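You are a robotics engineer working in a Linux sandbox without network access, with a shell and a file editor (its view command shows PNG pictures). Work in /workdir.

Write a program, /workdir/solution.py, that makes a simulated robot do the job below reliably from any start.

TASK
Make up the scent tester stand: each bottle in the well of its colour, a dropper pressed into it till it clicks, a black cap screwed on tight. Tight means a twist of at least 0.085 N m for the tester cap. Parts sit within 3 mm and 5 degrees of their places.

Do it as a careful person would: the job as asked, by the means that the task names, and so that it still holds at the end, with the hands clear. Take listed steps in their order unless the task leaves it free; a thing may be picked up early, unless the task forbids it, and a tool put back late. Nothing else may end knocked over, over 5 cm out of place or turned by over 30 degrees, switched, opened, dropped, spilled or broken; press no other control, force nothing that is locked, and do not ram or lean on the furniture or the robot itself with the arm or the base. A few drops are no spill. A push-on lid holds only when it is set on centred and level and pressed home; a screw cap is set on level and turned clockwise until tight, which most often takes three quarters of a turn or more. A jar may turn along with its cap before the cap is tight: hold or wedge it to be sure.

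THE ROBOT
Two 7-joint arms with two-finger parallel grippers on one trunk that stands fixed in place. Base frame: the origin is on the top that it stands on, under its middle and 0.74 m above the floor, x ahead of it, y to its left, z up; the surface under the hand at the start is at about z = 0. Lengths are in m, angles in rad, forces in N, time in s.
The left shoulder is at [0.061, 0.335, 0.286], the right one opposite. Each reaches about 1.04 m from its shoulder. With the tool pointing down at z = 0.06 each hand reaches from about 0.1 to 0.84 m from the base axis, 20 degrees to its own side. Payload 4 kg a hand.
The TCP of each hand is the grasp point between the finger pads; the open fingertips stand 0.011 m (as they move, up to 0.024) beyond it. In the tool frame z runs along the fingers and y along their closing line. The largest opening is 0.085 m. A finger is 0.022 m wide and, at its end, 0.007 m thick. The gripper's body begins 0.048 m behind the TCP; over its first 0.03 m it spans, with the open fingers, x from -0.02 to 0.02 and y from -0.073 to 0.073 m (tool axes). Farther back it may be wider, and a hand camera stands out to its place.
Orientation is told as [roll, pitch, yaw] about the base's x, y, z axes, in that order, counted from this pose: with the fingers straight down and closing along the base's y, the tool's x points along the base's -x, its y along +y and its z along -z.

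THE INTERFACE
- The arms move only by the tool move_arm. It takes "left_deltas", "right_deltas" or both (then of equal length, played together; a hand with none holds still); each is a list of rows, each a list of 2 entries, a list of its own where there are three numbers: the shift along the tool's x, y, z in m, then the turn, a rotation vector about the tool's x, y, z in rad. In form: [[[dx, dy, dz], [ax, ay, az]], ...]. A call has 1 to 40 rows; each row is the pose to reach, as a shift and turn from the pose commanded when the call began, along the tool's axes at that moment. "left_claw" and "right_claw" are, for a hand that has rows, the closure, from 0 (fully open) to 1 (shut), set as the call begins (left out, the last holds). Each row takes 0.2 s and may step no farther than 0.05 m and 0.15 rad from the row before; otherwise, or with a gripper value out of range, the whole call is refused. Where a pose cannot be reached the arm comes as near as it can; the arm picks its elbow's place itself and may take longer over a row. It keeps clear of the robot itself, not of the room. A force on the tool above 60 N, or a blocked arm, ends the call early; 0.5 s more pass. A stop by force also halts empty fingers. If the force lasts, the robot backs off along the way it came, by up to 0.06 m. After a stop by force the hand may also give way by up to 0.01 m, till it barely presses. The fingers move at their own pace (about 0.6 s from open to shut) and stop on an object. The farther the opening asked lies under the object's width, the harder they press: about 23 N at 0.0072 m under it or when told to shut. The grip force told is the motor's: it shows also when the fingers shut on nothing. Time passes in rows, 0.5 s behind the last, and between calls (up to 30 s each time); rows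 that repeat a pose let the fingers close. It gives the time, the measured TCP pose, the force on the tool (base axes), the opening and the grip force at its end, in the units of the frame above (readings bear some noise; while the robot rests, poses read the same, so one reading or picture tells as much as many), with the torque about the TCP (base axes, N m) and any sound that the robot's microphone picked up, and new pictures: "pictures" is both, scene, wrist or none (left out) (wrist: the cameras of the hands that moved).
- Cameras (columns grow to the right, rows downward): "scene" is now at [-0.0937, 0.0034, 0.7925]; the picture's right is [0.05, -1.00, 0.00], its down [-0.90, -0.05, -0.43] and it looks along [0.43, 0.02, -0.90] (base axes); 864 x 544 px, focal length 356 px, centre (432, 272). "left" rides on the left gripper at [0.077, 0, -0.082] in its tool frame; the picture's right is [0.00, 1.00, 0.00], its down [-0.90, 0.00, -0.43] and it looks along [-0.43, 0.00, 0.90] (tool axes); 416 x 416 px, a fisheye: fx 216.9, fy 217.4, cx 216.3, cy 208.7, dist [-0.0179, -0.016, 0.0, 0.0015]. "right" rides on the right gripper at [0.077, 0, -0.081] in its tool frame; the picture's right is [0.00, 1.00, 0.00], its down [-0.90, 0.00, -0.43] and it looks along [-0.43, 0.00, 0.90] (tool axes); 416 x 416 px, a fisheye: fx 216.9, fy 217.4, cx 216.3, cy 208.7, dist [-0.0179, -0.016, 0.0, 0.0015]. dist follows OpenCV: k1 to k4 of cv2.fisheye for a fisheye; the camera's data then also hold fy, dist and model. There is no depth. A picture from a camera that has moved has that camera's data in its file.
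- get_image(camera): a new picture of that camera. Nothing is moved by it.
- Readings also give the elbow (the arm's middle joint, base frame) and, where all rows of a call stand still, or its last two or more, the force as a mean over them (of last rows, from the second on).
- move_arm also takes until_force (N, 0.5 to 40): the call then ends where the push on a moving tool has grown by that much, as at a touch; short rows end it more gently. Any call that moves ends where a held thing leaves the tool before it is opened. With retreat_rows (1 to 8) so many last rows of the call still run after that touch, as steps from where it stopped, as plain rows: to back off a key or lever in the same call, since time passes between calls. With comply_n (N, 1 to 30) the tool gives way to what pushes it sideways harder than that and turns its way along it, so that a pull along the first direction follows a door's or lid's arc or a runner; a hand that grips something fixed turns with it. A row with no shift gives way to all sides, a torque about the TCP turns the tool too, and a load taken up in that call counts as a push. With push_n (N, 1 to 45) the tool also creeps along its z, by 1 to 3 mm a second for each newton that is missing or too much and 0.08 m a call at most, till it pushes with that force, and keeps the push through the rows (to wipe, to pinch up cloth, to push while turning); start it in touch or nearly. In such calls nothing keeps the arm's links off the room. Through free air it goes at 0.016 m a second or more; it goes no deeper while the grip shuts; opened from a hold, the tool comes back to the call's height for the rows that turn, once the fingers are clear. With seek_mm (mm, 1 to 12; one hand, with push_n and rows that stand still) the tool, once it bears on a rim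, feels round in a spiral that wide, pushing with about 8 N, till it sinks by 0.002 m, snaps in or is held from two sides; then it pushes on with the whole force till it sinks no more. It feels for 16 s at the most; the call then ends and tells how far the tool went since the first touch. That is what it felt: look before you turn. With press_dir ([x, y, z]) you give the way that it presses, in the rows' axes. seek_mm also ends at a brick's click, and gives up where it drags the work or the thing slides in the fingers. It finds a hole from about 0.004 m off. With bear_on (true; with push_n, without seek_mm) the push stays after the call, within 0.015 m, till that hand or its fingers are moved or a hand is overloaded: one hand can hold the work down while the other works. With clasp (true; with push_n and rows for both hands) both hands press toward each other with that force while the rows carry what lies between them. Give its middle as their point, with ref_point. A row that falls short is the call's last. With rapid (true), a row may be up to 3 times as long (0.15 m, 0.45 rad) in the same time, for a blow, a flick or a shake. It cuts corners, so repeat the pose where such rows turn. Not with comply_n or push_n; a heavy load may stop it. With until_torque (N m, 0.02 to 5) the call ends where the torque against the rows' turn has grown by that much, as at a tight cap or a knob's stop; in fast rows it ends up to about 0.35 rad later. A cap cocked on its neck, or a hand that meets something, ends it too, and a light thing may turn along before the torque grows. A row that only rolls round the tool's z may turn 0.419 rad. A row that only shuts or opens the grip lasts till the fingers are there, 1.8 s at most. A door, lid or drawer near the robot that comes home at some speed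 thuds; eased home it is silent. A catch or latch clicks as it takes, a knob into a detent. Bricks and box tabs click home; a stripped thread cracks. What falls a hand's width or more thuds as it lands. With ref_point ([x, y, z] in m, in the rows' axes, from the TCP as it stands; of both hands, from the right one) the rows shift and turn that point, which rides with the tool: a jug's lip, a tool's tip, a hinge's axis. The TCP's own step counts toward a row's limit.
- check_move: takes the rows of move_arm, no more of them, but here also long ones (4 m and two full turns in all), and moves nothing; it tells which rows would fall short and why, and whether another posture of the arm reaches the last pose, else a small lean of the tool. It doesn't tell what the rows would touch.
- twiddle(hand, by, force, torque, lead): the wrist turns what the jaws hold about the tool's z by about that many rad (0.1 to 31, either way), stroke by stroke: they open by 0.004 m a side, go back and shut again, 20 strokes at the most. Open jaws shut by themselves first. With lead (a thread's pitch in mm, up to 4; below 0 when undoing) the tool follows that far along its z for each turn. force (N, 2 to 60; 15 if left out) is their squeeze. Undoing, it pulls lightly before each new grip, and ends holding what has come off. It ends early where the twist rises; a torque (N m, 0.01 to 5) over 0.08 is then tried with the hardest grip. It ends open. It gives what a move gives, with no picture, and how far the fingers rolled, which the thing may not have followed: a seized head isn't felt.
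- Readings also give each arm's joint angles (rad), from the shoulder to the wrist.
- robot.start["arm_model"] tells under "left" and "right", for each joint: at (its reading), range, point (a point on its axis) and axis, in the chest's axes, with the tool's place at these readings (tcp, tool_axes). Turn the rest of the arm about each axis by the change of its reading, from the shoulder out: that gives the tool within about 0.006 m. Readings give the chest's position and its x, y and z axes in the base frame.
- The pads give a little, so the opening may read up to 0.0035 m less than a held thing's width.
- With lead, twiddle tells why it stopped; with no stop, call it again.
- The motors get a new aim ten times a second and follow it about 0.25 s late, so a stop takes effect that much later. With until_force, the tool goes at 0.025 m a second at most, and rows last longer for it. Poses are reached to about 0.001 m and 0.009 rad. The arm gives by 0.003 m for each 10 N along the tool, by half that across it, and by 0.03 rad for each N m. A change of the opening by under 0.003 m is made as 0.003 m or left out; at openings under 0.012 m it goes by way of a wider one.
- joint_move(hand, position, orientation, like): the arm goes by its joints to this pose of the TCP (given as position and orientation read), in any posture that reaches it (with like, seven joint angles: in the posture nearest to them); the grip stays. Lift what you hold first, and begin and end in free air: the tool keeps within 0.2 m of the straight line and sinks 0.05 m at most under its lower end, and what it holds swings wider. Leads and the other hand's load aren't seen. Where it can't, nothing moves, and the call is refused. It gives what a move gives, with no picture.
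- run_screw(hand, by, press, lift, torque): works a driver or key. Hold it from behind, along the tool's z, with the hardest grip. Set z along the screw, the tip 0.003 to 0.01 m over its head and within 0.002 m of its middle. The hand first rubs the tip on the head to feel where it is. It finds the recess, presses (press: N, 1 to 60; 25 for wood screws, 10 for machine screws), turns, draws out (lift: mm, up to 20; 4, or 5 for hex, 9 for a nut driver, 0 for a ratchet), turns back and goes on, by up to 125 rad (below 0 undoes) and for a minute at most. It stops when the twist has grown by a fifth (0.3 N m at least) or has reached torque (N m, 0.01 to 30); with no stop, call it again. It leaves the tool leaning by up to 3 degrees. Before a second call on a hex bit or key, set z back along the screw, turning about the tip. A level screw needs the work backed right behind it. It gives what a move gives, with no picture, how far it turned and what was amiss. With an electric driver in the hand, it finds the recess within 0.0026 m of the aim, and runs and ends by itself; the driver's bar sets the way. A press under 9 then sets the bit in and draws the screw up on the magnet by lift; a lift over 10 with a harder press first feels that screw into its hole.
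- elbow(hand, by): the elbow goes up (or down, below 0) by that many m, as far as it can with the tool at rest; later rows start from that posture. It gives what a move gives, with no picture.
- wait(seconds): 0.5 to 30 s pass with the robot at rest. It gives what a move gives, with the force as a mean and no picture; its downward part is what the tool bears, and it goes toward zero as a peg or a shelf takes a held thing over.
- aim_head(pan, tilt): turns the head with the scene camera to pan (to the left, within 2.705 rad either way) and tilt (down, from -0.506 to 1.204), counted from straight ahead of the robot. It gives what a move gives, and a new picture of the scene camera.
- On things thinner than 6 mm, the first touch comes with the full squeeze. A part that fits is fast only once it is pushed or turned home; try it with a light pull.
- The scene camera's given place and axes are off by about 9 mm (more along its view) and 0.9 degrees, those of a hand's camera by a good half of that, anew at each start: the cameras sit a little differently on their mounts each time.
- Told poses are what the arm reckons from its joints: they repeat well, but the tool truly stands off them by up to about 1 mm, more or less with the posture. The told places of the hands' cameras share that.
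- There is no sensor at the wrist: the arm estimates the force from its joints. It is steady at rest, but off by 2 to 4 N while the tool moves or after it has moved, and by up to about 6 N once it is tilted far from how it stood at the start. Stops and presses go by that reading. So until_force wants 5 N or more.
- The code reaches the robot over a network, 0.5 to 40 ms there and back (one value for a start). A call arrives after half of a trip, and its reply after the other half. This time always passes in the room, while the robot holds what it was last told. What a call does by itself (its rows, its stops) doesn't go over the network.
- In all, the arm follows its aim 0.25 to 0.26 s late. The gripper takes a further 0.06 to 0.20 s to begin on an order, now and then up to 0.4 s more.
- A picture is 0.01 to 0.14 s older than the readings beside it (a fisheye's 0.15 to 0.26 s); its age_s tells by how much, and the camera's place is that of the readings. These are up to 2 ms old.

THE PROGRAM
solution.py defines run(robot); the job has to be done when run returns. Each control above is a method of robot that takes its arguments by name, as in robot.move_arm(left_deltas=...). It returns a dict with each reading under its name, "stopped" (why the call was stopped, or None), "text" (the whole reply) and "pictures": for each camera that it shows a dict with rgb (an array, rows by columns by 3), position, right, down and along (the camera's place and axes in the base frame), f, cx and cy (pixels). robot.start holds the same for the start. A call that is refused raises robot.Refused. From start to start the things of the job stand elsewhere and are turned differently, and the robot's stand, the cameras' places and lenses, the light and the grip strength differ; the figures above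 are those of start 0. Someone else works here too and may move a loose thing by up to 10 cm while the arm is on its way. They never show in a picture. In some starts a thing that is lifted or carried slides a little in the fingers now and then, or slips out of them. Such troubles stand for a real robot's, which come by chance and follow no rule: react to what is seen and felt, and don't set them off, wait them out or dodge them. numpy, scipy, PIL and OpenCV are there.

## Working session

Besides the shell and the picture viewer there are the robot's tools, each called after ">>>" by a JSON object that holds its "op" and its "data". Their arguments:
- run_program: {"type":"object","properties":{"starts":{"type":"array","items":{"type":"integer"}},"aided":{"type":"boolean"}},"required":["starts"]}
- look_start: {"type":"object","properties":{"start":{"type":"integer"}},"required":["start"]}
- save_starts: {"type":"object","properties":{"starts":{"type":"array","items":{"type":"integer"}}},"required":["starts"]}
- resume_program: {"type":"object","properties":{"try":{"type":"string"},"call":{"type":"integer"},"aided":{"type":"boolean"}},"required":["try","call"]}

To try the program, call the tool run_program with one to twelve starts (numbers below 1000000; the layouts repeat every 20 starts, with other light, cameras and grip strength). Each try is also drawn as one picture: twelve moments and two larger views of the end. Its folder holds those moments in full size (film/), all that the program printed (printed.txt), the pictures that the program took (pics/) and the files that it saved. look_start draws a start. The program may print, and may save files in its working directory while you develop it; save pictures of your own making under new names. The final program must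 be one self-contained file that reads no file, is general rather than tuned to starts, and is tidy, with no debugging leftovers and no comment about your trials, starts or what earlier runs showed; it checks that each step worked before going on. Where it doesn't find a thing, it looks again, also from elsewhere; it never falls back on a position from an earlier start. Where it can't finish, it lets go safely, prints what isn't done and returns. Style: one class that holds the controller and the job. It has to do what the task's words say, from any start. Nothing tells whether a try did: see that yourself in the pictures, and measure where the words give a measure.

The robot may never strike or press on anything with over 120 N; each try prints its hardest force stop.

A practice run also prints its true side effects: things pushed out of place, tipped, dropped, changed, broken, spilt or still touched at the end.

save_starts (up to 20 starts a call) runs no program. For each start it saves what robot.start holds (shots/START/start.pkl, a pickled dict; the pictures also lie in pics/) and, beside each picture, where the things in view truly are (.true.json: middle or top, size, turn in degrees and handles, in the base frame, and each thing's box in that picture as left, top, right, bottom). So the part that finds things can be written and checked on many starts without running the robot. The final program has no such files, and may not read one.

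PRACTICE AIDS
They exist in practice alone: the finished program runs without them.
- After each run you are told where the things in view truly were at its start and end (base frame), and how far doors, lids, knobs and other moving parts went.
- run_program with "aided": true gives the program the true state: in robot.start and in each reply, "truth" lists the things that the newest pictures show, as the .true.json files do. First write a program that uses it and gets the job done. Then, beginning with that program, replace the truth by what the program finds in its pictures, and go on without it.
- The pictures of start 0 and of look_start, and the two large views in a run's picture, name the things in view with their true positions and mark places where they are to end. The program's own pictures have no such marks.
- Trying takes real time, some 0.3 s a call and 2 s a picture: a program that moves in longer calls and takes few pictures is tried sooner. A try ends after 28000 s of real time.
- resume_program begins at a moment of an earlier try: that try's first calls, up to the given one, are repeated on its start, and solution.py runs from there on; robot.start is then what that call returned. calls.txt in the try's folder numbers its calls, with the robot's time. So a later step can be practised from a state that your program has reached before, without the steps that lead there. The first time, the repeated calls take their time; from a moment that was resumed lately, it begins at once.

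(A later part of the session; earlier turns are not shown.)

```bash
cd /workdir; wc -l src/*.py dev/*.py; cat src/a_head.py src/b_optics.py src/c_motion.py
```

```text
   212 src/a_head.py
   377 src/b_optics.py
   264 src/c_motion.py
   349 src/d_vision.py
   192 src/e_plan.py
   257 src/f_job.py
    48 dev/aid.py
    44 dev/base.py
    30 dev/base2.py
    65 dev/cal.py
    33 dev/cam.py
    15 dev/crops.py
    27 dev/e1.py
    31 dev/e2.py
    36 dev/e3.py
    55 dev/e4.py
    44 dev/e5.py
    17 dev/e6.py
    21 dev/e7.py
    72 dev/fake.py
    28 dev/kin.py
    25 dev/lay.py
    28 dev/lg.py
   150 dev/log.py
    16 dev/mont.py
     8 dev/ov.py
  1651 dev/sol.py
  1850 dev/sol_aid.py
    10 dev/t7.py
    13 dev/t_a.py
    24 dev/t_aim.py
    10 dev/t_board.py
    11 dev/t_board2.py
     4 dev/t_cache.py
    26 dev/t_cal.py
    10 dev/t_card.py
    37 dev/t_clue.py
    19 dev/t_crumb.py
    10 dev/t_crumb2.py
    36 dev/t_dims.py
    10 dev/t_edge.py
    19 dev/t_fing.py
    20 dev/t_fix.py
    18 dev/t_held.py
    16 dev/t_held2.py
    34 dev/t_map.py
     8 dev/t_mask.py
     8 dev/t_one.py
    12 dev/t_one2.py
    54 dev/t_photo.py
    19 dev/t_prep.py
    23 dev/t_prep2.py
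    14 dev/t_room.py
    40 dev/t_seed.py
    23 dev/t_seed2.py
    13 dev/t_seed3.py
    18 dev/t_show.py
    19 dev/t_true.py
     6 dev/t_true2.py
  6529 total
"""Makes up the scent tester stand: bottles into their wells, then droppers, then caps.

Upright bottles are carried by one hand. A part that lies on its side is taken across its
foot by one hand and passed to the other, which holds it along its axis and sets it in from
above. Poses are 4 x 4 matrices; a part's own z points from its foot to its head.
"""
from functools import cache
from itertools import product
from types import SimpleNamespace as Data

import cv2
import numpy as np
from numpy.linalg import inv, norm
from scipy.spatial.transform import Rotation

X, Y, Z = np.eye(3)
HANDS = ('left', 'right')
OTHER = {'left': 'right', 'right': 'left'}
SIDE = {'left': 1, 'right': -1}
DOWN = np.diag([-1., 1., -1., 1.])
ACROSS = np.array([[0, 0, 1, 0], [0, -1, 0, 0], [1, 0, 0, 0], [0, 0, 0, 1.]])
ALONG = np.array([[0, 1, 0, 0], [1, 0, 0, 0], [0, 0, -1, 0], [0, 0, 0, 1.]])
STILL = [[0, 0, 0], [0, 0, 0]]
WIDEST = 0.085
TRAVEL_HEIGHT = 0.18
TRAVEL_FLOOR = 0.11
SWIVELS = np.array([0, -0.3, 0.3, -0.6, 0.6, -0.9, 0.9])
JOINT_LIMITS = np.array([2.9, 2.1, 2.6, 2.49, 2.6, 1.97, 2.85])
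CAP_TORQUE = 0.13
SIGHT = 0.42

TABLE = (0.85, 1.22)
CARD = Data(width=0.42, height=0.3, lean=0.6, setback=0.23)
WELLS = [(0.056 * index, 0.005) for index in range(-2, 3)]
TAGS = [(x, -0.026) for x, _ in WELLS]
STAND = Data(half=(0.148, 0.04, 0.015), tags=TAGS)
BOARD = Data(half=(0.11, 0.02, 0.007), tags=[])

# solids: (round, from, to, half width) along the axis.  lying: height and droop of the axis.
# edge, bite: where the giver's pad ends along the axis and how far it reaches past the axis.
# reach: the part's middle along the taker's tool.  seat: its middle when set in.  top: its top.
# slack: how far above its seat it may stop and still be in.  crease: the weight of inner edges.
# score: the edge agreement of a clear sighting.  least: the share of it that a known and a new
# thing need.  shade: this percentile of its pixels is at least so much darker than the table.
PARTS = {
    'bottle': Data(half=(0.015, 0.015, 0.037), lying=(0.015, 0), edge=-0.016, bite=0.011,
                   foot_width=0.030, head_width=0.030, openings=(0.052, 0.04), reach=0.023,
                   seat=0.049, top=0.086, slack=0.006, crease=0, score=0.8, least=(0.55, 0.7), shade=(20, 0.3),
                   solids=((False, -0.036, 0.0168, 0.0145), (True, 0.0168, 0.0367, 0.0085))),
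    'dropper': Data(half=(0.0085, 0.0085, 0.012), lying=(0.0076, 0.215), edge=-0.0065, bite=0.006,
                    foot_width=0.0112, head_width=0.0128, openings=(0.028, 0.021), reach=0.024,
                    seat=0.091, top=0.103, slack=0.0045, crease=0.7, score=0.5, least=(0.3, 0.48), shade=(5, 0.12),
                    solids=((True, -0.012, -0.005, 0.0056), (True, -0.005, -0.003, 0.0085),
                            (True, -0.003, 0.0063, 0.0065), (True, 0.0063, 0.012, 0.00225))),
    'cap': Data(half=(0.013, 0.013, 0.0175), lying=(0.013, 0), edge=-0.003, bite=0.0095,
                foot_width=0.0256, head_width=0.0256, openings=(0.043, 0.035), reach=0.0245,
                seat=0.095, top=0.113, slack=0.005, crease=0.3, score=1.35, least=(0.33, 0.58), shade=(40, 0.6),
                solids=((True, -0.0171, 0.0171, 0.0128),)),
}
KINDS = tuple(PARTS)
LABEL = Data(bore=0.0058, fields=((0.0129, -0.033, 0.0132), (0.0113, -0.0082, 0.0085)))


def shift(offset):
    pose = np.eye(4)
    pose[:3, 3] = offset
    return pose


def turn(vector):
    pose = np.eye(4)
    pose[:3, :3] = Rotation.from_rotvec(vector).as_matrix()
    return pose


def nudge(numbers):
    """The pose that a shift and a rotation vector lead to."""
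    return shift(numbers[:3]) @ turn(numbers[3:6])


def flat(x, y, yaw, z=0.0):
    return shift([x, y, z]) @ turn(yaw * Z)


def slid(pose, numbers):
    """A pose shifted over the table and turned on the spot."""
    return shift(pose[:3, 3]) @ flat(*numbers) @ shift(-pose[:3, 3]) @ pose


def moved(pose, points):
    return np.asarray(points) @ pose[:3, :3].T + pose[:3, 3]


def unit(vectors):
    return vectors / (norm(vectors, axis=-1, keepdims=True) + 1e-12)


def among(thing, things):
    return any(thing is other for other in things)


def heading(vector):
    return np.arctan2(vector[1], vector[0])


def wrapped(angle):
    return (angle + np.pi) % (2 * np.pi) - np.pi


def between(start, end):
    """The shift and the rotation vector that lead from one pose to another, in its axes."""
    step = inv(start) @ end
    return step[:3, 3], Rotation.from_matrix(step[:3, :3]).as_rotvec()


def zyz(matrices):
    return np.stack([np.arctan2(matrices[..., 1, 2], matrices[..., 0, 2]),
                     np.arccos(np.clip(matrices[..., 2, 2], -1, 1)),
                     np.arctan2(matrices[..., 2, 1], -matrices[..., 2, 0])], -1)


def lying_pose(kind, x, y, yaw):
    """A part on its side with its head toward yaw; its own x points down."""
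    height, droop = PARTS[kind].lying
    return flat(x, y, yaw, height) @ turn((np.pi / 2 + droop) * Y)


def upright_pose(kind, x, y, yaw):
    return flat(x, y, yaw, PARTS[kind].half[2])


def is_upright(pose):
    return abs(pose[2, 2]) > 0.7


def rested(kind, pose):
    """How a part comes to rest that is let go at this pose just above the table."""
    if is_upright(pose):
        return upright_pose(kind, *pose[:2, 3], heading(pose[:3, 0])) @ turn(np.pi * (pose[2, 2] < 0) * X)
    return lying_pose(kind, *pose[:2, 3], heading(pose[:3, 2]))


def approach(goal, height):
    """The poses by which a goal is approached: at travelling height, just above it, and itself."""
    return [shift(max(TRAVEL_HEIGHT - goal[2, 3], height) * Z) @ goal, shift(height * Z) @ goal, goal]


def block(pose, half, radius=0.0):
    """An obstacle: a box, grown by a radius, as one row of numbers."""
    return np.r_[pose[:3, :3].ravel(), pose[:3, 3], half, radius]


def ball_blocks(balls):
    return [block(shift(ball[:3]), (0, 0, 0), ball[3]) for ball in balls]


def gaps(balls, blocks):
    """The distance from each ball (x, y, z, radius) to the nearest obstacle."""
    blocks = np.asarray(blocks)
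    axes = blocks[:, :9].reshape(-1, 3, 3)
    local = balls[..., :3] @ np.hstack(axes) - np.einsum('mi,mij->mj', blocks[:, 9:12], axes).ravel()
    beyond = np.abs(local.reshape(*balls.shape[:-1], -1, 3)) - blocks[:, 12:15]
    distance = norm(np.maximum(beyond, 0), axis=-1) + np.minimum(beyond.max(-1), 0)
    return (distance - blocks[:, 15]).min(-1) - balls[..., 3]


def placed(poses, balls):
    """Balls given in a tool's frame, at each of the tool's poses."""
    poses = np.asarray(poses)
    centres = np.einsum('nij,mj->nmi', poses[:, :3, :3], balls[:, :3]) + poses[:, None, :3, 3]
    return np.dstack([centres, np.tile(balls[:, 3], (len(poses), 1))])


def tip_reach(opening):
    """How far the fingertips stand beyond the TCP."""
    return np.sqrt(0.05715 ** 2 - (0.0372 - (WIDEST - opening) / 2) ** 2) - 0.0324


def finger_balls(opening):
    tip, half = tip_reach(opening), opening / 2
    balls = [(x, half + 0.0035, tip - back, 0.0036)
             for x, back in product((-0.008, 0, 0.008), (0.003, 0.011))]
    balls += [(x, half + 0.006, tip - back, 0.0065) for x, back in product((-0.005, 0.005), (0.02, 0.03))]
    return np.array(balls + [(x, -y, z, r) for x, y, z, r in balls])


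def body_balls(opening):
    """The finger links, the gripper's body and what is mounted on it."""
    tip, half = tip_reach(opening), opening / 2
    balls = [(x, half + out, tip - back, 0.011)
             for x, (out, back) in product((-0.009, 0.009), ((0.008, 0.042), (0.021, 0.051)))]
    balls += [(0, half / 2 + 0.038, tip - 0.072, 0.016), (0, 0.054, tip - 0.092, 0.016),
              (0, 0.018, -0.08, 0.03), (0.056, 0.024, -0.165, 0.03)]
    balls += [(x, -y, z, r) for x, y, z, r in balls]
    balls += [(0, 0, -back, 0.044) for back in (0.115, 0.15, 0.19, 0.23, 0.27)]
    return np.array(balls + [(0.08, 0, -0.092, 0.026), (0.05, 0, -0.11, 0.025), (-0.04, 0, -0.125, 0.02)])


def hand_balls(opening, held=None):
    balls = np.vstack([finger_balls(opening), body_balls(opening)])
    if held is None:
        return balls
    wide, _, long = PARTS[held.kind].half
    ends = moved(held.offset, [(wide - long) * Z, (long - wide) * Z])
    return np.vstack([balls, np.c_[ends, [1.2 * wide] * 2]])


def lowest_tip(pose, opening):
    corners = [(x, side * (width / 2 + 0.007), tip_reach(width))
               for x, side, width in product((-0.011, 0.011), (-1, 1), opening)]
    return moved(pose, corners)[:, 2].min()


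def project(view, points):
    """The pixels at which points of the base frame show."""
    local = (np.asarray(points) - view.pose[:3, 3]) @ view.pose[:3, :3]
    if view.dist is None:
        return local[..., :2] / np.maximum(local[..., 2:], 1e-3) * view.focal + view.centre
    radius = norm(local[..., :2], axis=-1, keepdims=True) + 1e-12
    angle = np.minimum(np.arctan2(radius, local[..., 2:]), 1.5)
    return local[..., :2] / radius * angle * np.polyval(view.dist, angle ** 2) * view.focal + view.centre


def sample(image, pixels):
    """The image's values at any array of pixels; zero outside of it."""
    flatter = np.asarray(pixels, np.float32).reshape(-1, 2)
    padded = np.vstack([flatter, np.zeros((1024 - len(flatter) % 1024, 2), np.float32)]).reshape(-1, 1024, 2)
    values = cv2.remap(image, padded, None, cv2.INTER_LINEAR).reshape(-1, *image.shape[2:])
    return values[:len(flatter)].reshape(pixels.shape[:-1] + image.shape[2:])


def plane_grid(xs, ys, z):
    return np.stack(np.broadcast_arrays(xs[:, None], ys[None, :], z), -1)


def blur(image, sigma):
    return cv2.GaussianBlur(image, (0, 0), sigma)


def spread(image, rows, columns):
    return cv2.dilate(image, np.ones((rows, columns), np.uint8))


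def edge_field(rgb):
    """How clearly an edge runs through each pixel and which way, as a vector of the doubled angle."""
    down, right = np.gradient(blur(rgb, 0.7), axis=(0, 1))
    field = np.dstack([(right ** 2 - down ** 2).mean(2), 2 * (right * down).mean(2)])
    slope = np.sqrt(norm(field, axis=2)) + 1e-6
    field /= (slope * (blur(slope, 2.5) + 1.5))[..., None]
    return field - blur(field, 5)


def line(start, end, spacing):
    """An edge: points along it, each with the piece of it that the point stands for."""
    count = int(norm(end - start) / spacing) + 1
    piece = np.tile((end - start) / count, (count, 1))
    return np.c_[start + piece * (np.arange(count)[:, None] + 0.5), piece]


def polygon(corners, spacing):
    return np.vstack([line(start, end, spacing) for start, end in zip(corners, np.roll(corners, -1, 0))])


def rectangle(middle, half, spacing):
    return polygon(np.array([(1, 1, 0), (-1, 1, 0), (-1, -1, 0), (1, -1, 0)]) * (*half[:2], 0) + middle, spacing)


def circle(height, radius, spacing):
    angles = np.linspace(0, 2 * np.pi, int(2 * np.pi * radius / spacing) + 2)[1:]
    x, y, step = radius * np.cos(angles), radius * np.sin(angles), angles[0]
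    return np.c_[x, y, np.full_like(x, height), -y * step, x * step, 0 * x]


@cache
def rims(kind):
    """The edges of a part's solids that do not depend on where it is seen from."""
    spacing, edges = PARTS[kind].half[0] / 6, []
    for is_round, low, high, half in PARTS[kind].solids:
        for height in (low, high):
            edges.append(circle(height, half, spacing) if is_round else rectangle(height * Z, (half, half), spacing))
        for x, y in () if is_round else product((-half, half), repeat=2):
            edges.append(line(np.array((x, y, low)), np.array((x, y, high)), spacing))
    return np.vstack(edges)


@cache
def bottle_marks(quarter):
    """The mouth of a bottle, or the label and its name field on one of the four sides."""
    if quarter is None:
        return circle(PARTS['bottle'].solids[-1][2], LABEL.bore, 0.002)
    face = turn(quarter * np.pi / 2 * Z)
    return np.vstack([polygon(moved(face, [(0.015, -half, low), (0.015, half, low), (0.015, half, high),
                                           (0.015, -half, high)]), 0.003) for half, low, high in LABEL.fields])


def cast(kind, eye, sights):
    """How far along rays from the eye a part is met, and its normals there; all in the part's axes."""
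    depth, normals = np.full(len(sights), np.inf), np.zeros_like(sights)
    for is_round, low, high, half in PARTS[kind].solids:
        crossings = (np.array([[(-half, -half, low)], [(half, half, high)]]) - eye) / (sights + 1e-12)
        near, far = crossings.min(0), crossings.max(0)
        if is_round:
            slant = (sights[:, :2] ** 2).sum(1, keepdims=True) + 1e-12
            middle = -sights[:, :2] @ eye[:2, None] / slant
            root = np.sqrt(np.maximum(middle ** 2 - (eye[:2] @ eye[:2] - half ** 2) / slant, 0))
            near[:, :2], far[:, :2] = middle - root, middle + root
        entry = near.max(1)
        hit = (entry < far.min(1) - 0.0007) & (entry < depth)
        depth[hit] = entry[hit]
        normals[hit] = np.where(near[hit, 2:] == entry[hit, None], Z,
                                (eye + sights[hit] * entry[hit, None]) * (1, 1, 0) / half)
    return depth, normals


def outline(kind, view, pose):
    """The edges of a part at this pose that show in the view; creases count for less than its contour."""
    part, eye = PARTS[kind], moved(inv(pose), view.pose[:3, 3])
    edges = [rims(kind)]
    for (is_round, low, high, half), side in product(part.solids, (-1, 1)):
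        if is_round and norm(eye[:2]) > half:
            angle = heading(eye) + side * np.arccos(half / norm(eye[:2]))
            foot = np.array((half * np.cos(angle), half * np.sin(angle), low))
            edges.append(line(foot, foot + (high - low) * Z, part.half[0] / 6))
    edges = np.vstack(edges)
    behind = cast(kind, eye, unit(edges[:, :3] - eye))[0] - norm(edges[:, :3] - eye, axis=1)
< truncated lines 387-629 >
...* long, ring, 0.002)[:, :3] for ring in (0.002, 0.004, 0.006)]))
    side = moved(pose, [(radius * np.cos(angle), radius * np.sin(angle), z)
                        for angle, z in product(heading(eye) + np.linspace(-0.9, 0.9, 7), np.linspace(-0.012, 0.012, 5))])
    wall = np.percentile(sample(view.grey, project(view, side)), 10) - view.white.mean()
    weight = max((abs(eye[2]) - long) / (eye @ eye) - 0.7, 0) * (sample(view.clear, project(view, disc)).mean() > 0.7)
    return end * pose[:3, 2] * weight * np.clip(2 * tint(view, disc).mean() - wall + 2.2, -1, 1)


def dark_seeds(view):
    """The middles of dark patches that are large enough for a cap or a bottle's shoulder."""
    dark = cv2.morphologyEx(np.uint8((blur(view.tone.mean(2), 1) < -0.6) * view.free), cv2.MORPH_CLOSE, np.ones((3, 3)))
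    return peaks(blur(cv2.distanceTransform(dark, cv2.DIST_L2, 5) * view.range / view.focal[0], 1), 0.005, 9)


def pale_seeds(view):
    """The places at which pale ground shows shading that runs more than one way."""
    pale = cv2.erode(view.pale * view.free, np.ones((7, 7)), borderValue=0)
    fine, coarse = (blur(view.grey * pale, sigma) / (blur(pale, sigma) + 1e-3) for sigma in (1, 2.5))
    down, right = np.array(np.gradient(fine - coarse)) * cv2.erode(pale, np.ones((3, 3)))
    across, along, mixed = (blur(values, 4) for values in (right * right, down * down, right * down))
    weaker = (across + along - np.hypot(across - along, 2 * mixed)) * pale
    return peaks(weaker, 6 * np.median(weaker[pale > 0]), 15)[:12] if pale.any() else []

class TesterStand:
    """The controller and the job."""

    def __init__(self, robot):
        self.robot = robot
        self.state = robot.start
        self.random = np.random.default_rng(0)
        self.arms = {hand: self.arm_model(hand) for hand in HANDS}
        self.held = dict.fromkeys(HANDS)
        self.mounts = {}
        self.corner = self.card = self.stand = self.board = self.tags = None
        self.things = []
        self.last_place, self.lost = np.array([0.3, 0.0]), None
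        self.failed = []
        self.sounds = ''
        self.trying = None
        self.finished = False
        self.level = [0] * len(WELLS)

    # Kinematics

    def arm_model(self, hand):
        model, chest = self.state['arm_model'][hand], np.array(self.state['chest position'])
        points = np.array(model['point']) + chest
        twists = np.zeros((7, 4, 4))
        for twist, axis, point in zip(twists, unit(np.array(model['axis'])), points):
            twist[:3, :3] = np.cross(np.eye(3), axis)
            twist[:3, 3] = -np.cross(axis, point)
        tool = shift(np.array(model['tcp']) + chest)
        tool[:3, :3] = np.array(model['tool_axes']).T
        side = SIDE[hand]
        return Data(at=np.array(model['at']), points=points, twists=twists, tool=tool,
                    shoulder=np.r_[points[0, :2], points[1, 2]],
                    signs=np.array([-side, 1, side, 1, side, 1, side]),
                    upper=norm(points[3] - points[1]), fore=norm(points[5] - points[3]),
                    last=norm(tool[:3, 3] - points[5]))

    def forward(self, hand, postures):
        """The tool's poses and the joints' places for a list of postures."""
        arm = self.arms[hand]
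        angles = (np.asarray(postures) - arm.at)[:, :, None, None]
        steps = np.eye(4) + np.sin(angles) * arm.twists + (1 - np.cos(angles)) * (arm.twists @ arm.twists)
        chain, joints = np.eye(4), []
        for index, point in enumerate(arm.points):
            chain = chain @ steps[:, index]
            joints.append(chain[:, :3, :3] @ point + chain[:, :3, 3])
        return chain @ arm.tool, np.stack(joints, 1)

    def inverse(self, hand, poses):
        """A posture for each pose and elbow swivel; NaN where the arm cannot take it."""
        arm = self.arms[hand]
        poses = np.repeat(np.asarray(poses), len(SWIVELS), axis=0)
        swivel = np.tile(SWIVELS, len(poses) // len(SWIVELS))[:, None]
        wrist = poses[:, :3, 3] - arm.last * poses[:, :3, 2] - arm.shoulder
        for _ in range(3):
            span, along = norm(wrist, axis=1, keepdims=True), unit(wrist)
            up = unit(Z - along * along[:, 2:])
            out = np.cos(swivel) * up + np.sin(swivel) * np.cross(along, up)
            cosine = np.clip((arm.upper ** 2 + span ** 2 - arm.fore ** 2) / (2 * arm.upper * span), -1, 0.999)
            upper = cosine * along + np.sqrt(1 - cosine ** 2) * out
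            fore = unit(wrist - arm.upper * upper)
            hinge = unit(np.cross(upper, fore))
            first = zyz(np.stack([np.cross(hinge, upper), hinge, upper], -1))
            back = np.abs(first[:, 2]) > np.pi / 2
            first[back] = first[back] * (1, -1, 1) + (np.pi, 0, np.pi)
            elbow = np.arccos(np.clip((upper * fore).sum(1), -1, 1))
            forearm = np.stack([np.cross(hinge, fore), hinge, fore], 1)
            last = zyz(forearm @ poses[:, :3, :3] * (-1, -1, 1))
            postures = wrapped(np.c_[first, elbow, last] * arm.signs)
            miss = poses[:, :3, 3] - self.forward(hand, postures)[0][:, :3, 3]
            wrist = wrist + miss
        postures[(norm(miss, axis=1) > 0.003) | (np.abs(postures) > JOINT_LIMITS).any(1)
                 | (postures[:, 3] < 0.25)] = np.nan
        return postures.reshape(-1, len(SWIVELS), 7)

    def pose(self, hand):
        pose = shift(self.state[hand + '_position'])
        pose[:3, :3] = Rotation.from_euler('xyz', self.state[hand + '_orientation']).as_matrix()
        return pose @ DOWN

    def posture(self, hand):
        return np.array(self.state[hand + '_joint angles'])

    def width(self, hand):
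        return self.state[hand + '_grip_width']

    # Clearance

    def link_balls(self, hand, postures):
        joints = self.forward(hand, postures)[1]
        shoulder, elbow, wrist = joints[:, 1], joints[:, 3], joints[:, 5]
        centres = [shoulder + (elbow - shoulder) * part for part in (0.4, 0.55, 0.7, 0.85, 1)]
        centres += [elbow + (wrist - elbow) * part for part in (0.2, 0.4, 0.6, 0.8, 1)]
        radii = [0.055] * 3 + [0.07, 0.07, 0.06] + [0.05] * 3 + [0.055]
        return np.dstack([np.stack(centres, 1), np.tile(radii, (len(joints), 1))])

    def arm_balls(self, hand, postures):
        tool = placed(self.forward(hand, postures)[0], hand_balls(self.width(hand), self.held[hand]))
        return np.concatenate([self.link_balls(hand, postures), tool], 1)

    def arm_blocks(self, hand):
        return ball_blocks(self.arm_balls(hand, [self.posture(hand)])[0])

    def columns(self):
        """The columns on which the arms stand."""
        return [row for arm in self.arms.values() for row in (
            block(shift(arm.shoulder), (0, 0, 0), 0.068),
            block(shift(arm.shoulder * (1, 1, 0.5)), (0, 0, arm.shoulder[2] / 2), 0.049))]

    def room(self):
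        """The walls, the card, the trunk and the arms' columns."""
        back, left = self.corner
        blocks = [block(shift([back + 0.5, 0, 0]), (0.5, 2, 2)), block(shift([0, left + 0.5, 0]), (2, 0.5, 2)),
                  block(shift([-0.1, 0, 0.5]), (0.11, 0.02, 0.5), 0.02), block(shift(0.0475 * Z), (0.07, 0.028, 0.0475)),
                  block(np.eye(4), (0.02, 0.02, 0.01), 0.03)] + self.columns()
        if self.card is None:
            return blocks + [block(self.card_pose(back - CARD.setback, left - TABLE[1] / 2, 0),
                                   (0.02, 1, CARD.height), 0.01)]
        return blocks + [block(self.card @ shift(CARD.height / 2 * Z), (0, CARD.width / 2, CARD.height / 2), 0.01)]

    @staticmethod
    def card_pose(x, y, yaw):
        return flat(x, y, yaw) @ turn(CARD.lean * Y)

    def seat(self, well, height):
        return self.stand @ shift([*WELLS[well], height])

    def clutter(self, but_thing=None, but_well=None):
        """The room and all that stands on the table."""
        return (self.room() + self.stand_blocks(but_well) + self.board_blocks()
                + [block(thing.pose, PARTS[thing.kind].half) for thing in self.things if thing is not but_thing])

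    def stations(self, hand, poses):
        """The best run of postures through the poses with its cost, or None."""
        runs = self.inverse(hand, poses).transpose(1, 0, 2)
        steps = np.abs(np.diff(runs, axis=1, prepend=runs[:, :1])).max((1, 2))
        usable = steps < 1.5
        if not usable.any():
            return None
        runs = runs[usable]
        clear = gaps(self.link_balls(hand, runs.reshape(-1, 7)), self.room()).reshape(len(runs), -1).min(1)
        slack = (JOINT_LIMITS - np.abs(runs)).min((1, 2))
        cost = (0.4 * np.abs(SWIVELS[usable]) + 0.08 * np.abs(runs[:, 0] - self.posture(hand)).max(1)
                + 8 * np.maximum(0.08 - clear, 0) + 1.5 * np.maximum(0.3 - slack, 0)
                + np.maximum(0.7 - runs[:, :, 3].min(1), 0) + np.where(clear > 0.005, 0, np.inf))
        best = cost.argmin()
        return Data(hand=hand, poses=poses, postures=runs[best], cost=cost[best]) if cost[best] < np.inf else None

    # Motion

    def command(self, control, **arguments):
        """Calls the robot, and notices a thing that has left the fingers."""
        self.state = getattr(self.robot, control)(**arguments)
        self.sounds += str(self.state.get('heard', ''))
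        for hand in HANDS:
            held = self.held[hand]
            if held is not None and self.width(hand) < 0.6 * held.width:
                self.held[hand], self.lost = None, self.pose(hand)[:2, 3]
                raise RuntimeError(f'the {held.kind} slipped out of the {hand} hand')
        return self.state

    def rows(self, hand, poses, pace=0.035, spin=0.14):
        start = last = self.pose(hand)
        rows = []
        for pose in poses:
            offset, rotation = between(last, pose)
            count = int(max(norm(offset) / pace, norm(rotation) / spin)) + 1
            for part in np.arange(1, count + 1) / count:
                step = between(start, last @ shift(offset * part) @ turn(rotation * part))
                rows.append([vector.tolist() for vector in step])
            last = pose
        return rows

    def glide(self, hand, *poses, **options):
        """Moves the tool along straight lines; tells whether it was stopped."""
        return self.command('move_arm', **{hand + '_deltas': self.rows(hand, poses)}, **options)['stopped']

    def reach(self, hand, *poses, **options):
        """Moves the tool along straight lines that have to be free."""
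        stopped = self.glide(hand, *poses, **options)
        offset, rotation = between(self.pose(hand), poses[-1])
        if norm(offset) > 0.004 or norm(rotation) > 0.04:
            raise RuntimeError(f'the {hand} hand fell short: {stopped}')

    def press(self, hand, force, rows=5, **options):
        return self.command('move_arm', **{hand + '_deltas': [STILL] * rows}, push_n=force, **options)

    def set_opening(self, hand, opening):
        if opening == 0 or abs(opening - self.width(hand)) > 0.002:
            self.command('move_arm', **{hand + '_deltas': [STILL], hand + '_claw': max(0, 1 - opening / WIDEST)})
        return self.width(hand)

    def let_go(self, hand, opening):
        self.held[hand] = None
        self.set_opening(hand, opening)

    def rise(self, hand):
        """Draws the hand straight up to where it can travel."""
        pose = self.pose(hand)
        if pose[2, 3] < TRAVEL_HEIGHT - 0.025:
            self.glide(hand, shift((TRAVEL_HEIGHT - pose[2, 3]) * Z) @ pose)

    def route(self, hand, goal):
        """Postures that lead to the goal clear of everything, or None."""
        start = self.posture(hand)
        blocks = self.room() + self.arm_blocks(OTHER[hand]) + [block(np.eye(4), (2, 2, TRAVEL_FLOOR))]
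        needed = np.minimum(gaps(self.arm_balls(hand, [start, goal]), blocks).min() - 0.002, 0.005)

        def free(first, last):
            count = int(np.abs(last - first).max() / 0.1) + 2
            return all(gaps(self.arm_balls(hand, part), blocks).min() > needed
                       for part in np.array_split(np.linspace(first, last, count), count // 8 + 1))

        if free(start, goal):
            return [goal]
        noise = self.random.normal(size=(300, 7)) * (0.3, 0.25, 0.2, 0.3, 0.2, 0.3, 0) - (0, 0.2, 0, 0, 0, 0, 0)
        vias = np.clip(start + (goal - start) * self.random.random((300, 7)) + noise, -JOINT_LIMITS, JOINT_LIMITS)
        vias = vias[np.argsort(norm(vias - start, axis=1) + norm(vias - goal, axis=1))]
        return next(([via, goal] for via in vias if free(via, via) and free(start, via) and free(via, goal)), None)

    def swing(self, hand, route, pose=None):
        """Follows a route by the joints, in legs short enough to be taken directly."""
        legs = []
        for first, last in zip([self.posture(hand)] + route, route):
            legs += list(np.linspace(first, last, int(np.abs(last - first).max() / 2) + 2)[1:])
        poses = list(self.forward(hand, legs)[0])
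        if pose is not None:
            poses[-1] = pose
        for posture, target in zip(legs, poses):
            orientation = Rotation.from_matrix((target @ DOWN)[:3, :3]).as_euler('xyz')
            reply = self.command('joint_move', hand=hand, position=target[:3, 3].tolist(),
                                 orientation=orientation.tolist(), like=posture.tolist())
            if reply['stopped']:
                raise RuntimeError(f'the {hand} arm was stopped on its way: {reply["stopped"]}')

    def park(self, hand):
        """Raises the arm out of the way of the other arm and of the head's camera."""
        posture = np.r_[np.array([0.3 * SIDE[hand], -0.25, 0, 1.35, 0, 1.5]) * self.arms[hand].signs[:6],
                        np.clip(self.posture(hand)[6], -2.6, 2.6)]
        if np.abs(posture - self.posture(hand)).max() > 0.15:
            self.rise(hand)
            route = self.route(hand, posture)
            if route is None:
                raise RuntimeError(f'the {hand} arm has no way to its parking place')
            self.swing(hand, route)

    def travel(self, run, meeting=False):
        """Takes an arm to the first pose of a run; the other arm makes room for the whole run."""
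        hand, other = run.hand, OTHER[run.hand]
        self.rise(hand)
        crowded = not meeting and gaps(self.arm_balls(hand, run.postures), self.arm_blocks(other)).min() < 0.06
        route = None if crowded else self.route(hand, run.postures[0])
        if route is None and not meeting:
            self.park(other)
            route = self.route(hand, run.postures[0])
        if route is None:
            raise RuntimeError(f'the {hand} arm finds no free way')
        self.swing(hand, route, run.poses[0])

    def can_reach(self, hand, *poses):
        reply = self.robot.check_move(**{hand + '_deltas': self.rows(hand, poses)})
        return 'fall short' not in reply['text']
```

```bash
cd /workdir; cat src/f_job.py
```

```text
    # The job

    def attempt(self, run, meeting=False):
        """Travels to a run, which counts as failed until it has been carried out."""
        self.trying = (run.hand, run.poses[-1])
        self.travel(run, meeting)

    def go_on(self, run, index):
        """Moves to just above a run's end, if the hand is still about at this pose of it; tells whether it was."""
        offset, rotation = between(self.pose(run.hand), run.poses[index])
        if norm(offset) > (0.015 if index else 0.04) or norm(rotation) > 0.3:
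            return False
        self.trying = (run.hand, run.poses[-1])
        if not self.can_reach(run.hand, *run.poses[index:]):
            raise RuntimeError(f'the {run.hand} arm does not reach far enough')
        self.reach(run.hand, *run.poses[index:2])
        return True

    def candidates(self, kind):
        """The known things of a kind that a well is waiting for; searches if there are none."""
        for searching in (False, True):
            if searching:
                self.survey(kind)
            things = [thing for thing in self.things if thing.kind == kind and self.open_wells(thing)]
            if things:
                return things
        raise RuntimeError(f'no {kind} was found')

    def next_plan(self, kind):
        """The plan for the next thing of a kind; if all are hemmed in, for one that is in the way."""
        things = self.candidates(kind)
        plan = self.choose(things)
        if plan is None:
            place = things[self.random.integers(len(things))].pose[:3, 3]
            self.look_over(place[:2])
            plan = (self.choose(self.candidates(kind))
                    or self.choose([thing for thing in self.things if norm(thing.pose[:3, 3] - place) < 0.06]))
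        if plan is None:
            raise RuntimeError(f'there is no free grip on any {kind}')
        return plan

    def close_in(self, kind):
        """Brings a hand over a thing, looking from high and from low; gives the plan for it."""
        plan = self.next_plan(kind)
        for _ in range(6):
            hand, thing, seen = plan.run.hand, plan.thing, []
            self.attempt(plan.run)
            self.set_opening(hand, plan.grip.opening)
            for index in (0, 1):
                seen += self.inspect(self.look(hand))
                plan = (among(thing, self.things) and self.choose([thing])) or self.next_plan(kind)
                if plan.thing is not thing or plan.run.hand != hand or not self.go_on(plan.run, index):
                    break
                self.set_opening(hand, plan.grip.opening)
            else:
                if among(thing, seen) or self.doubt(hand, plan.grip.tool):
                    return plan
                raise RuntimeError(f'the {thing.kind} cannot be seen from the {hand} hand')
        raise RuntimeError(f'no hand got over a {kind}')

    def feel_to(self, hand, goal):
        """Moves the open hand round a thing; a single stop by force may be the arm's own doing."""
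        if self.glide(hand, goal, until_force=10):
            self.reach(hand, goal, until_force=10)

    def pick(self, plan):
        hand, grip, thing = plan.run.hand, plan.grip, plan.thing
        self.lost = thing.pose[:2, 3]
        self.feel_to(hand, grip.tool)
        width = self.set_opening(hand, 0)
        self.forget(thing)
        if abs(width - grip.width) > (0.0012 if grip.passable and thing.kind == 'dropper' else 0.005):
            self.set_opening(hand, max(grip.opening, width + 0.006))
            raise RuntimeError(f'the grip on the {thing.kind} is {width * 1000:.1f} mm wide')
        self.lost = None
        self.held[hand] = Data(kind=thing.kind, clues=thing.clues, well=plan.well, passable=grip.passable,
                               offset=grip.offset, width=width, tries=0)
        self.reach(hand, plan.run.poses[0])
        self.check_held(hand, [self.look(hand)])

    def set_down(self, hand):
        held, run = self.held[hand], self.resting_place(hand)
        self.attempt(run)
        self.inspect(self.look(hand))
        if self.squeeze(run.poses, held.width + 0.015, self.clutter()) == np.inf:
            raise RuntimeError(f'the spot for the {held.kind} is taken')
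        self.reach(hand, run.poses[1])
        self.glide(hand, run.poses[2], until_force=7)
        pose = rested(held.kind, self.pose(hand) @ held.offset)
        self.let_go(hand, held.width + 0.015)
        self.things.append(self.new_thing(held.kind, pose, held.clues if held.kind == 'bottle' else 5 * pose[:3, 2]))
        self.reach(hand, run.poses[0])
        self.inspect(self.look(hand))

    def hand_over(self, giver):
        """Passes the held thing to the other hand, which takes it by its head."""
        taker, held = OTHER[giver], self.held[giver]
        part, meeting = PARTS[held.kind], self.meeting(giver)
        self.attempt(meeting.giving)
        self.attempt(meeting.taking, meeting=True)
        self.set_opening(taker, part.openings[0])
        goal = self.check_held(giver, [self.look(giver), self.look(taker)]) @ inv(meeting.offset)
        for back in (0, 0.003):
            self.reach(taker, goal @ shift(-0.02 * Z))
            self.feel_to(taker, goal @ shift(-back * Z))
            width = self.set_opening(taker, 0)
            if abs(width - part.head_width) < 0.002:
                break
            self.set_opening(taker, part.openings[0])
        else:
            raise RuntimeError(f'the {taker} hand got no proper hold on the {held.kind}')
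        self.held[taker] = Data(**vars(held) | {'passable': False, 'offset': shift(back * Z) @ meeting.offset,
                                                'width': width, 'tries': 0})
        self.let_go(giver, part.openings[0])
        self.reach(giver, meeting.giving.poses[1])
        self.check_held(taker, [self.look(taker), self.look(giver)])

    def line_up(self, hand, well):
        """Holds the thing just above its place, as freshly seen; gives the pose at which it is in."""
        held = self.held[hand]
        for _ in range(3):
            run = self.insertion(hand, held.kind, held.offset, [well])
            if run is None:
                break
            self.attempt(run)
            for index in (0, 1):
                view = self.look(hand)
                self.check_held(hand, [view])
                self.follow_stand(view)
                run.poses = self.insertion_poses(held.kind, held.offset, well, run.spin)
                if not self.go_on(run, index):
                    break
            else:
                return run.poses[2]
        raise RuntimeError(f'the {hand} hand cannot get over well {well + 1}')

    def lower(self, hand, goal):
        """Lowers the thing into its place, feeling for it if need be."""
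        held = self.held[hand]
        slack = PARTS[held.kind].slack
        for _ in range(2):
            if self.pose(hand)[2, 3] - goal[2, 3] > slack:
                self.glide(hand, shift(-0.008 * Z) @ goal, until_force=7)
        height = self.pose(hand)[2, 3] - goal[2, 3]
        if held.kind == 'cap' and height > 0.02:
            held.offset, held.well = held.offset @ turn(np.pi * X), None
            raise RuntimeError('the cap is held upside down')
        if height > slack:
            self.press(hand, 10, seek_mm=4, press_dir=(-goal[2, :3]).tolist())
        if self.pose(hand)[2, 3] - goal[2, 3] > slack:
            raise RuntimeError(f'the {held.kind} does not go into its place')

    def click_in(self, hand):
        for force in (18, 24, 32):
            if 'snap' not in self.sounds:
                self.press(hand, force, rows=8)
        if 'snap' not in self.sounds:
            raise RuntimeError('the dropper did not click')

    def free_roll(self, hand, well, way):
        """How far the hand can roll one way over a well, up to a stroke's length."""
        pose, blocks = self.pose(hand), self.clutter(but_well=well) + self.arm_blocks(OTHER[hand])
        for angle in np.arange(0.1, 2.05, 0.1):
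            if (gaps(placed([pose @ turn(way * angle * Z)], body_balls(0.04)), blocks).min() < 0.004
                    or abs(self.posture(hand)[6] + SIDE[hand] * way * angle) > 2.5):
                break
        return angle - 0.1

    def screw_cap(self, hand, well):
        """Turns the cap on, stroke by stroke, until it has run down its thread and is tight."""
        self.press(hand, 5, rows=3)
        turned, tight = self.free_roll(hand, well, 1), 0
        self.glide(hand, self.pose(hand) @ turn(turned * Z), push_n=5)
        self.let_go(hand, PARTS['cap'].head_width + 0.01)
        while turned < 20 and tight < 2:
            self.glide(hand, self.pose(hand) @ turn(-self.free_roll(hand, well, -1) * Z))
            stroke = max(self.free_roll(hand, well, 1), 0.5)
            reply = self.command('twiddle', hand=hand, by=stroke, force=20, torque=CAP_TORQUE, lead=3.0)
            tight = tight + 1 if 'torque asked' in reply['text'] else 0
            turned += stroke / (1 + 4 * tight)
        if tight < 2 or turned < 4:
            print(f'The cap at well {well + 1} did not get tight.')

    def insert(self, hand):
        kind, well = self.held[hand].kind, self.held[hand].well
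        goal = self.line_up(hand, well)
        self.sounds = ''
        self.lower(hand, goal)
        if kind == 'dropper':
            self.click_in(hand)
        elif kind == 'cap':
            self.screw_cap(hand, well)
        self.let_go(hand, PARTS[kind].head_width + 0.01)
        self.rise(hand)
        if not self.shows_seated(self.look(hand), kind, well):
            print(f'The {kind} does not show at well {well + 1}.')
        self.level[well] += 1

    def advance(self, kind):
        """Takes the next step toward setting in a thing of the kind."""
        hand = next((hand for hand in HANDS if self.held[hand] is not None), None)
        if hand is None:
            return self.pick(self.close_in(kind))
        held = self.held[hand]
        held.tries += 1
        if held.well is None or held.tries > 3:
            return self.set_down(hand)
        return self.hand_over(hand) if held.passable else self.insert(hand)

    def recover(self):
        """Draws the hands apart and up, and looks at the place where a thing may have been lost."""
        close = norm(self.pose('left')[:3, 3] - self.pose('right')[:3, 3]) < 0.08
        for hand in HANDS:
            if close and self.held[hand] is None:
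                self.set_opening(hand, max(self.width(hand), 0.028))
                self.glide(hand, self.pose(hand) @ shift(-0.06 * Z))
        for hand in HANDS:
            self.rise(hand)
        if self.lost is not None:
            self.last_place, self.lost = self.lost, None
            self.look_over(self.last_place)

    def persist(self, step, done, patience):
        """Repeats a step until it is done or patience is at an end; setbacks use it up faster."""
        while patience > 0 and not done():
            patience -= 1
            self.trying = None
            try:
                self.recover()
                step()
            except (RuntimeError, self.robot.Refused) as setback:
                print(f'Setback at {self.state["t"]:.0f} s: {setback}')
                self.failed += [self.trying] if self.trying else []
                patience -= 3
        return done()

    def finish(self):
        """Puts down what the hands still hold and takes them out of the way."""
        for hand in HANDS:
            if self.held[hand] is not None:
                self.set_down(hand)
        for hand in HANDS:
            self.park(hand)
        self.finished = True

    def work(self):
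        if self.persist(self.get_bearings, lambda: self.tags is not None, 16):
            for level, kind in enumerate(KINDS):
                self.persist(lambda: self.advance(kind), lambda: level not in self.level, 90)
        self.persist(self.finish, lambda: self.finished, 16)
        for well, level in enumerate(self.level):
            if level < len(KINDS):
                print(f'Not done: well {well + 1} lacks its {", ".join(KINDS[level:])}.')


def run(robot):
    TesterStand(robot).work()
```

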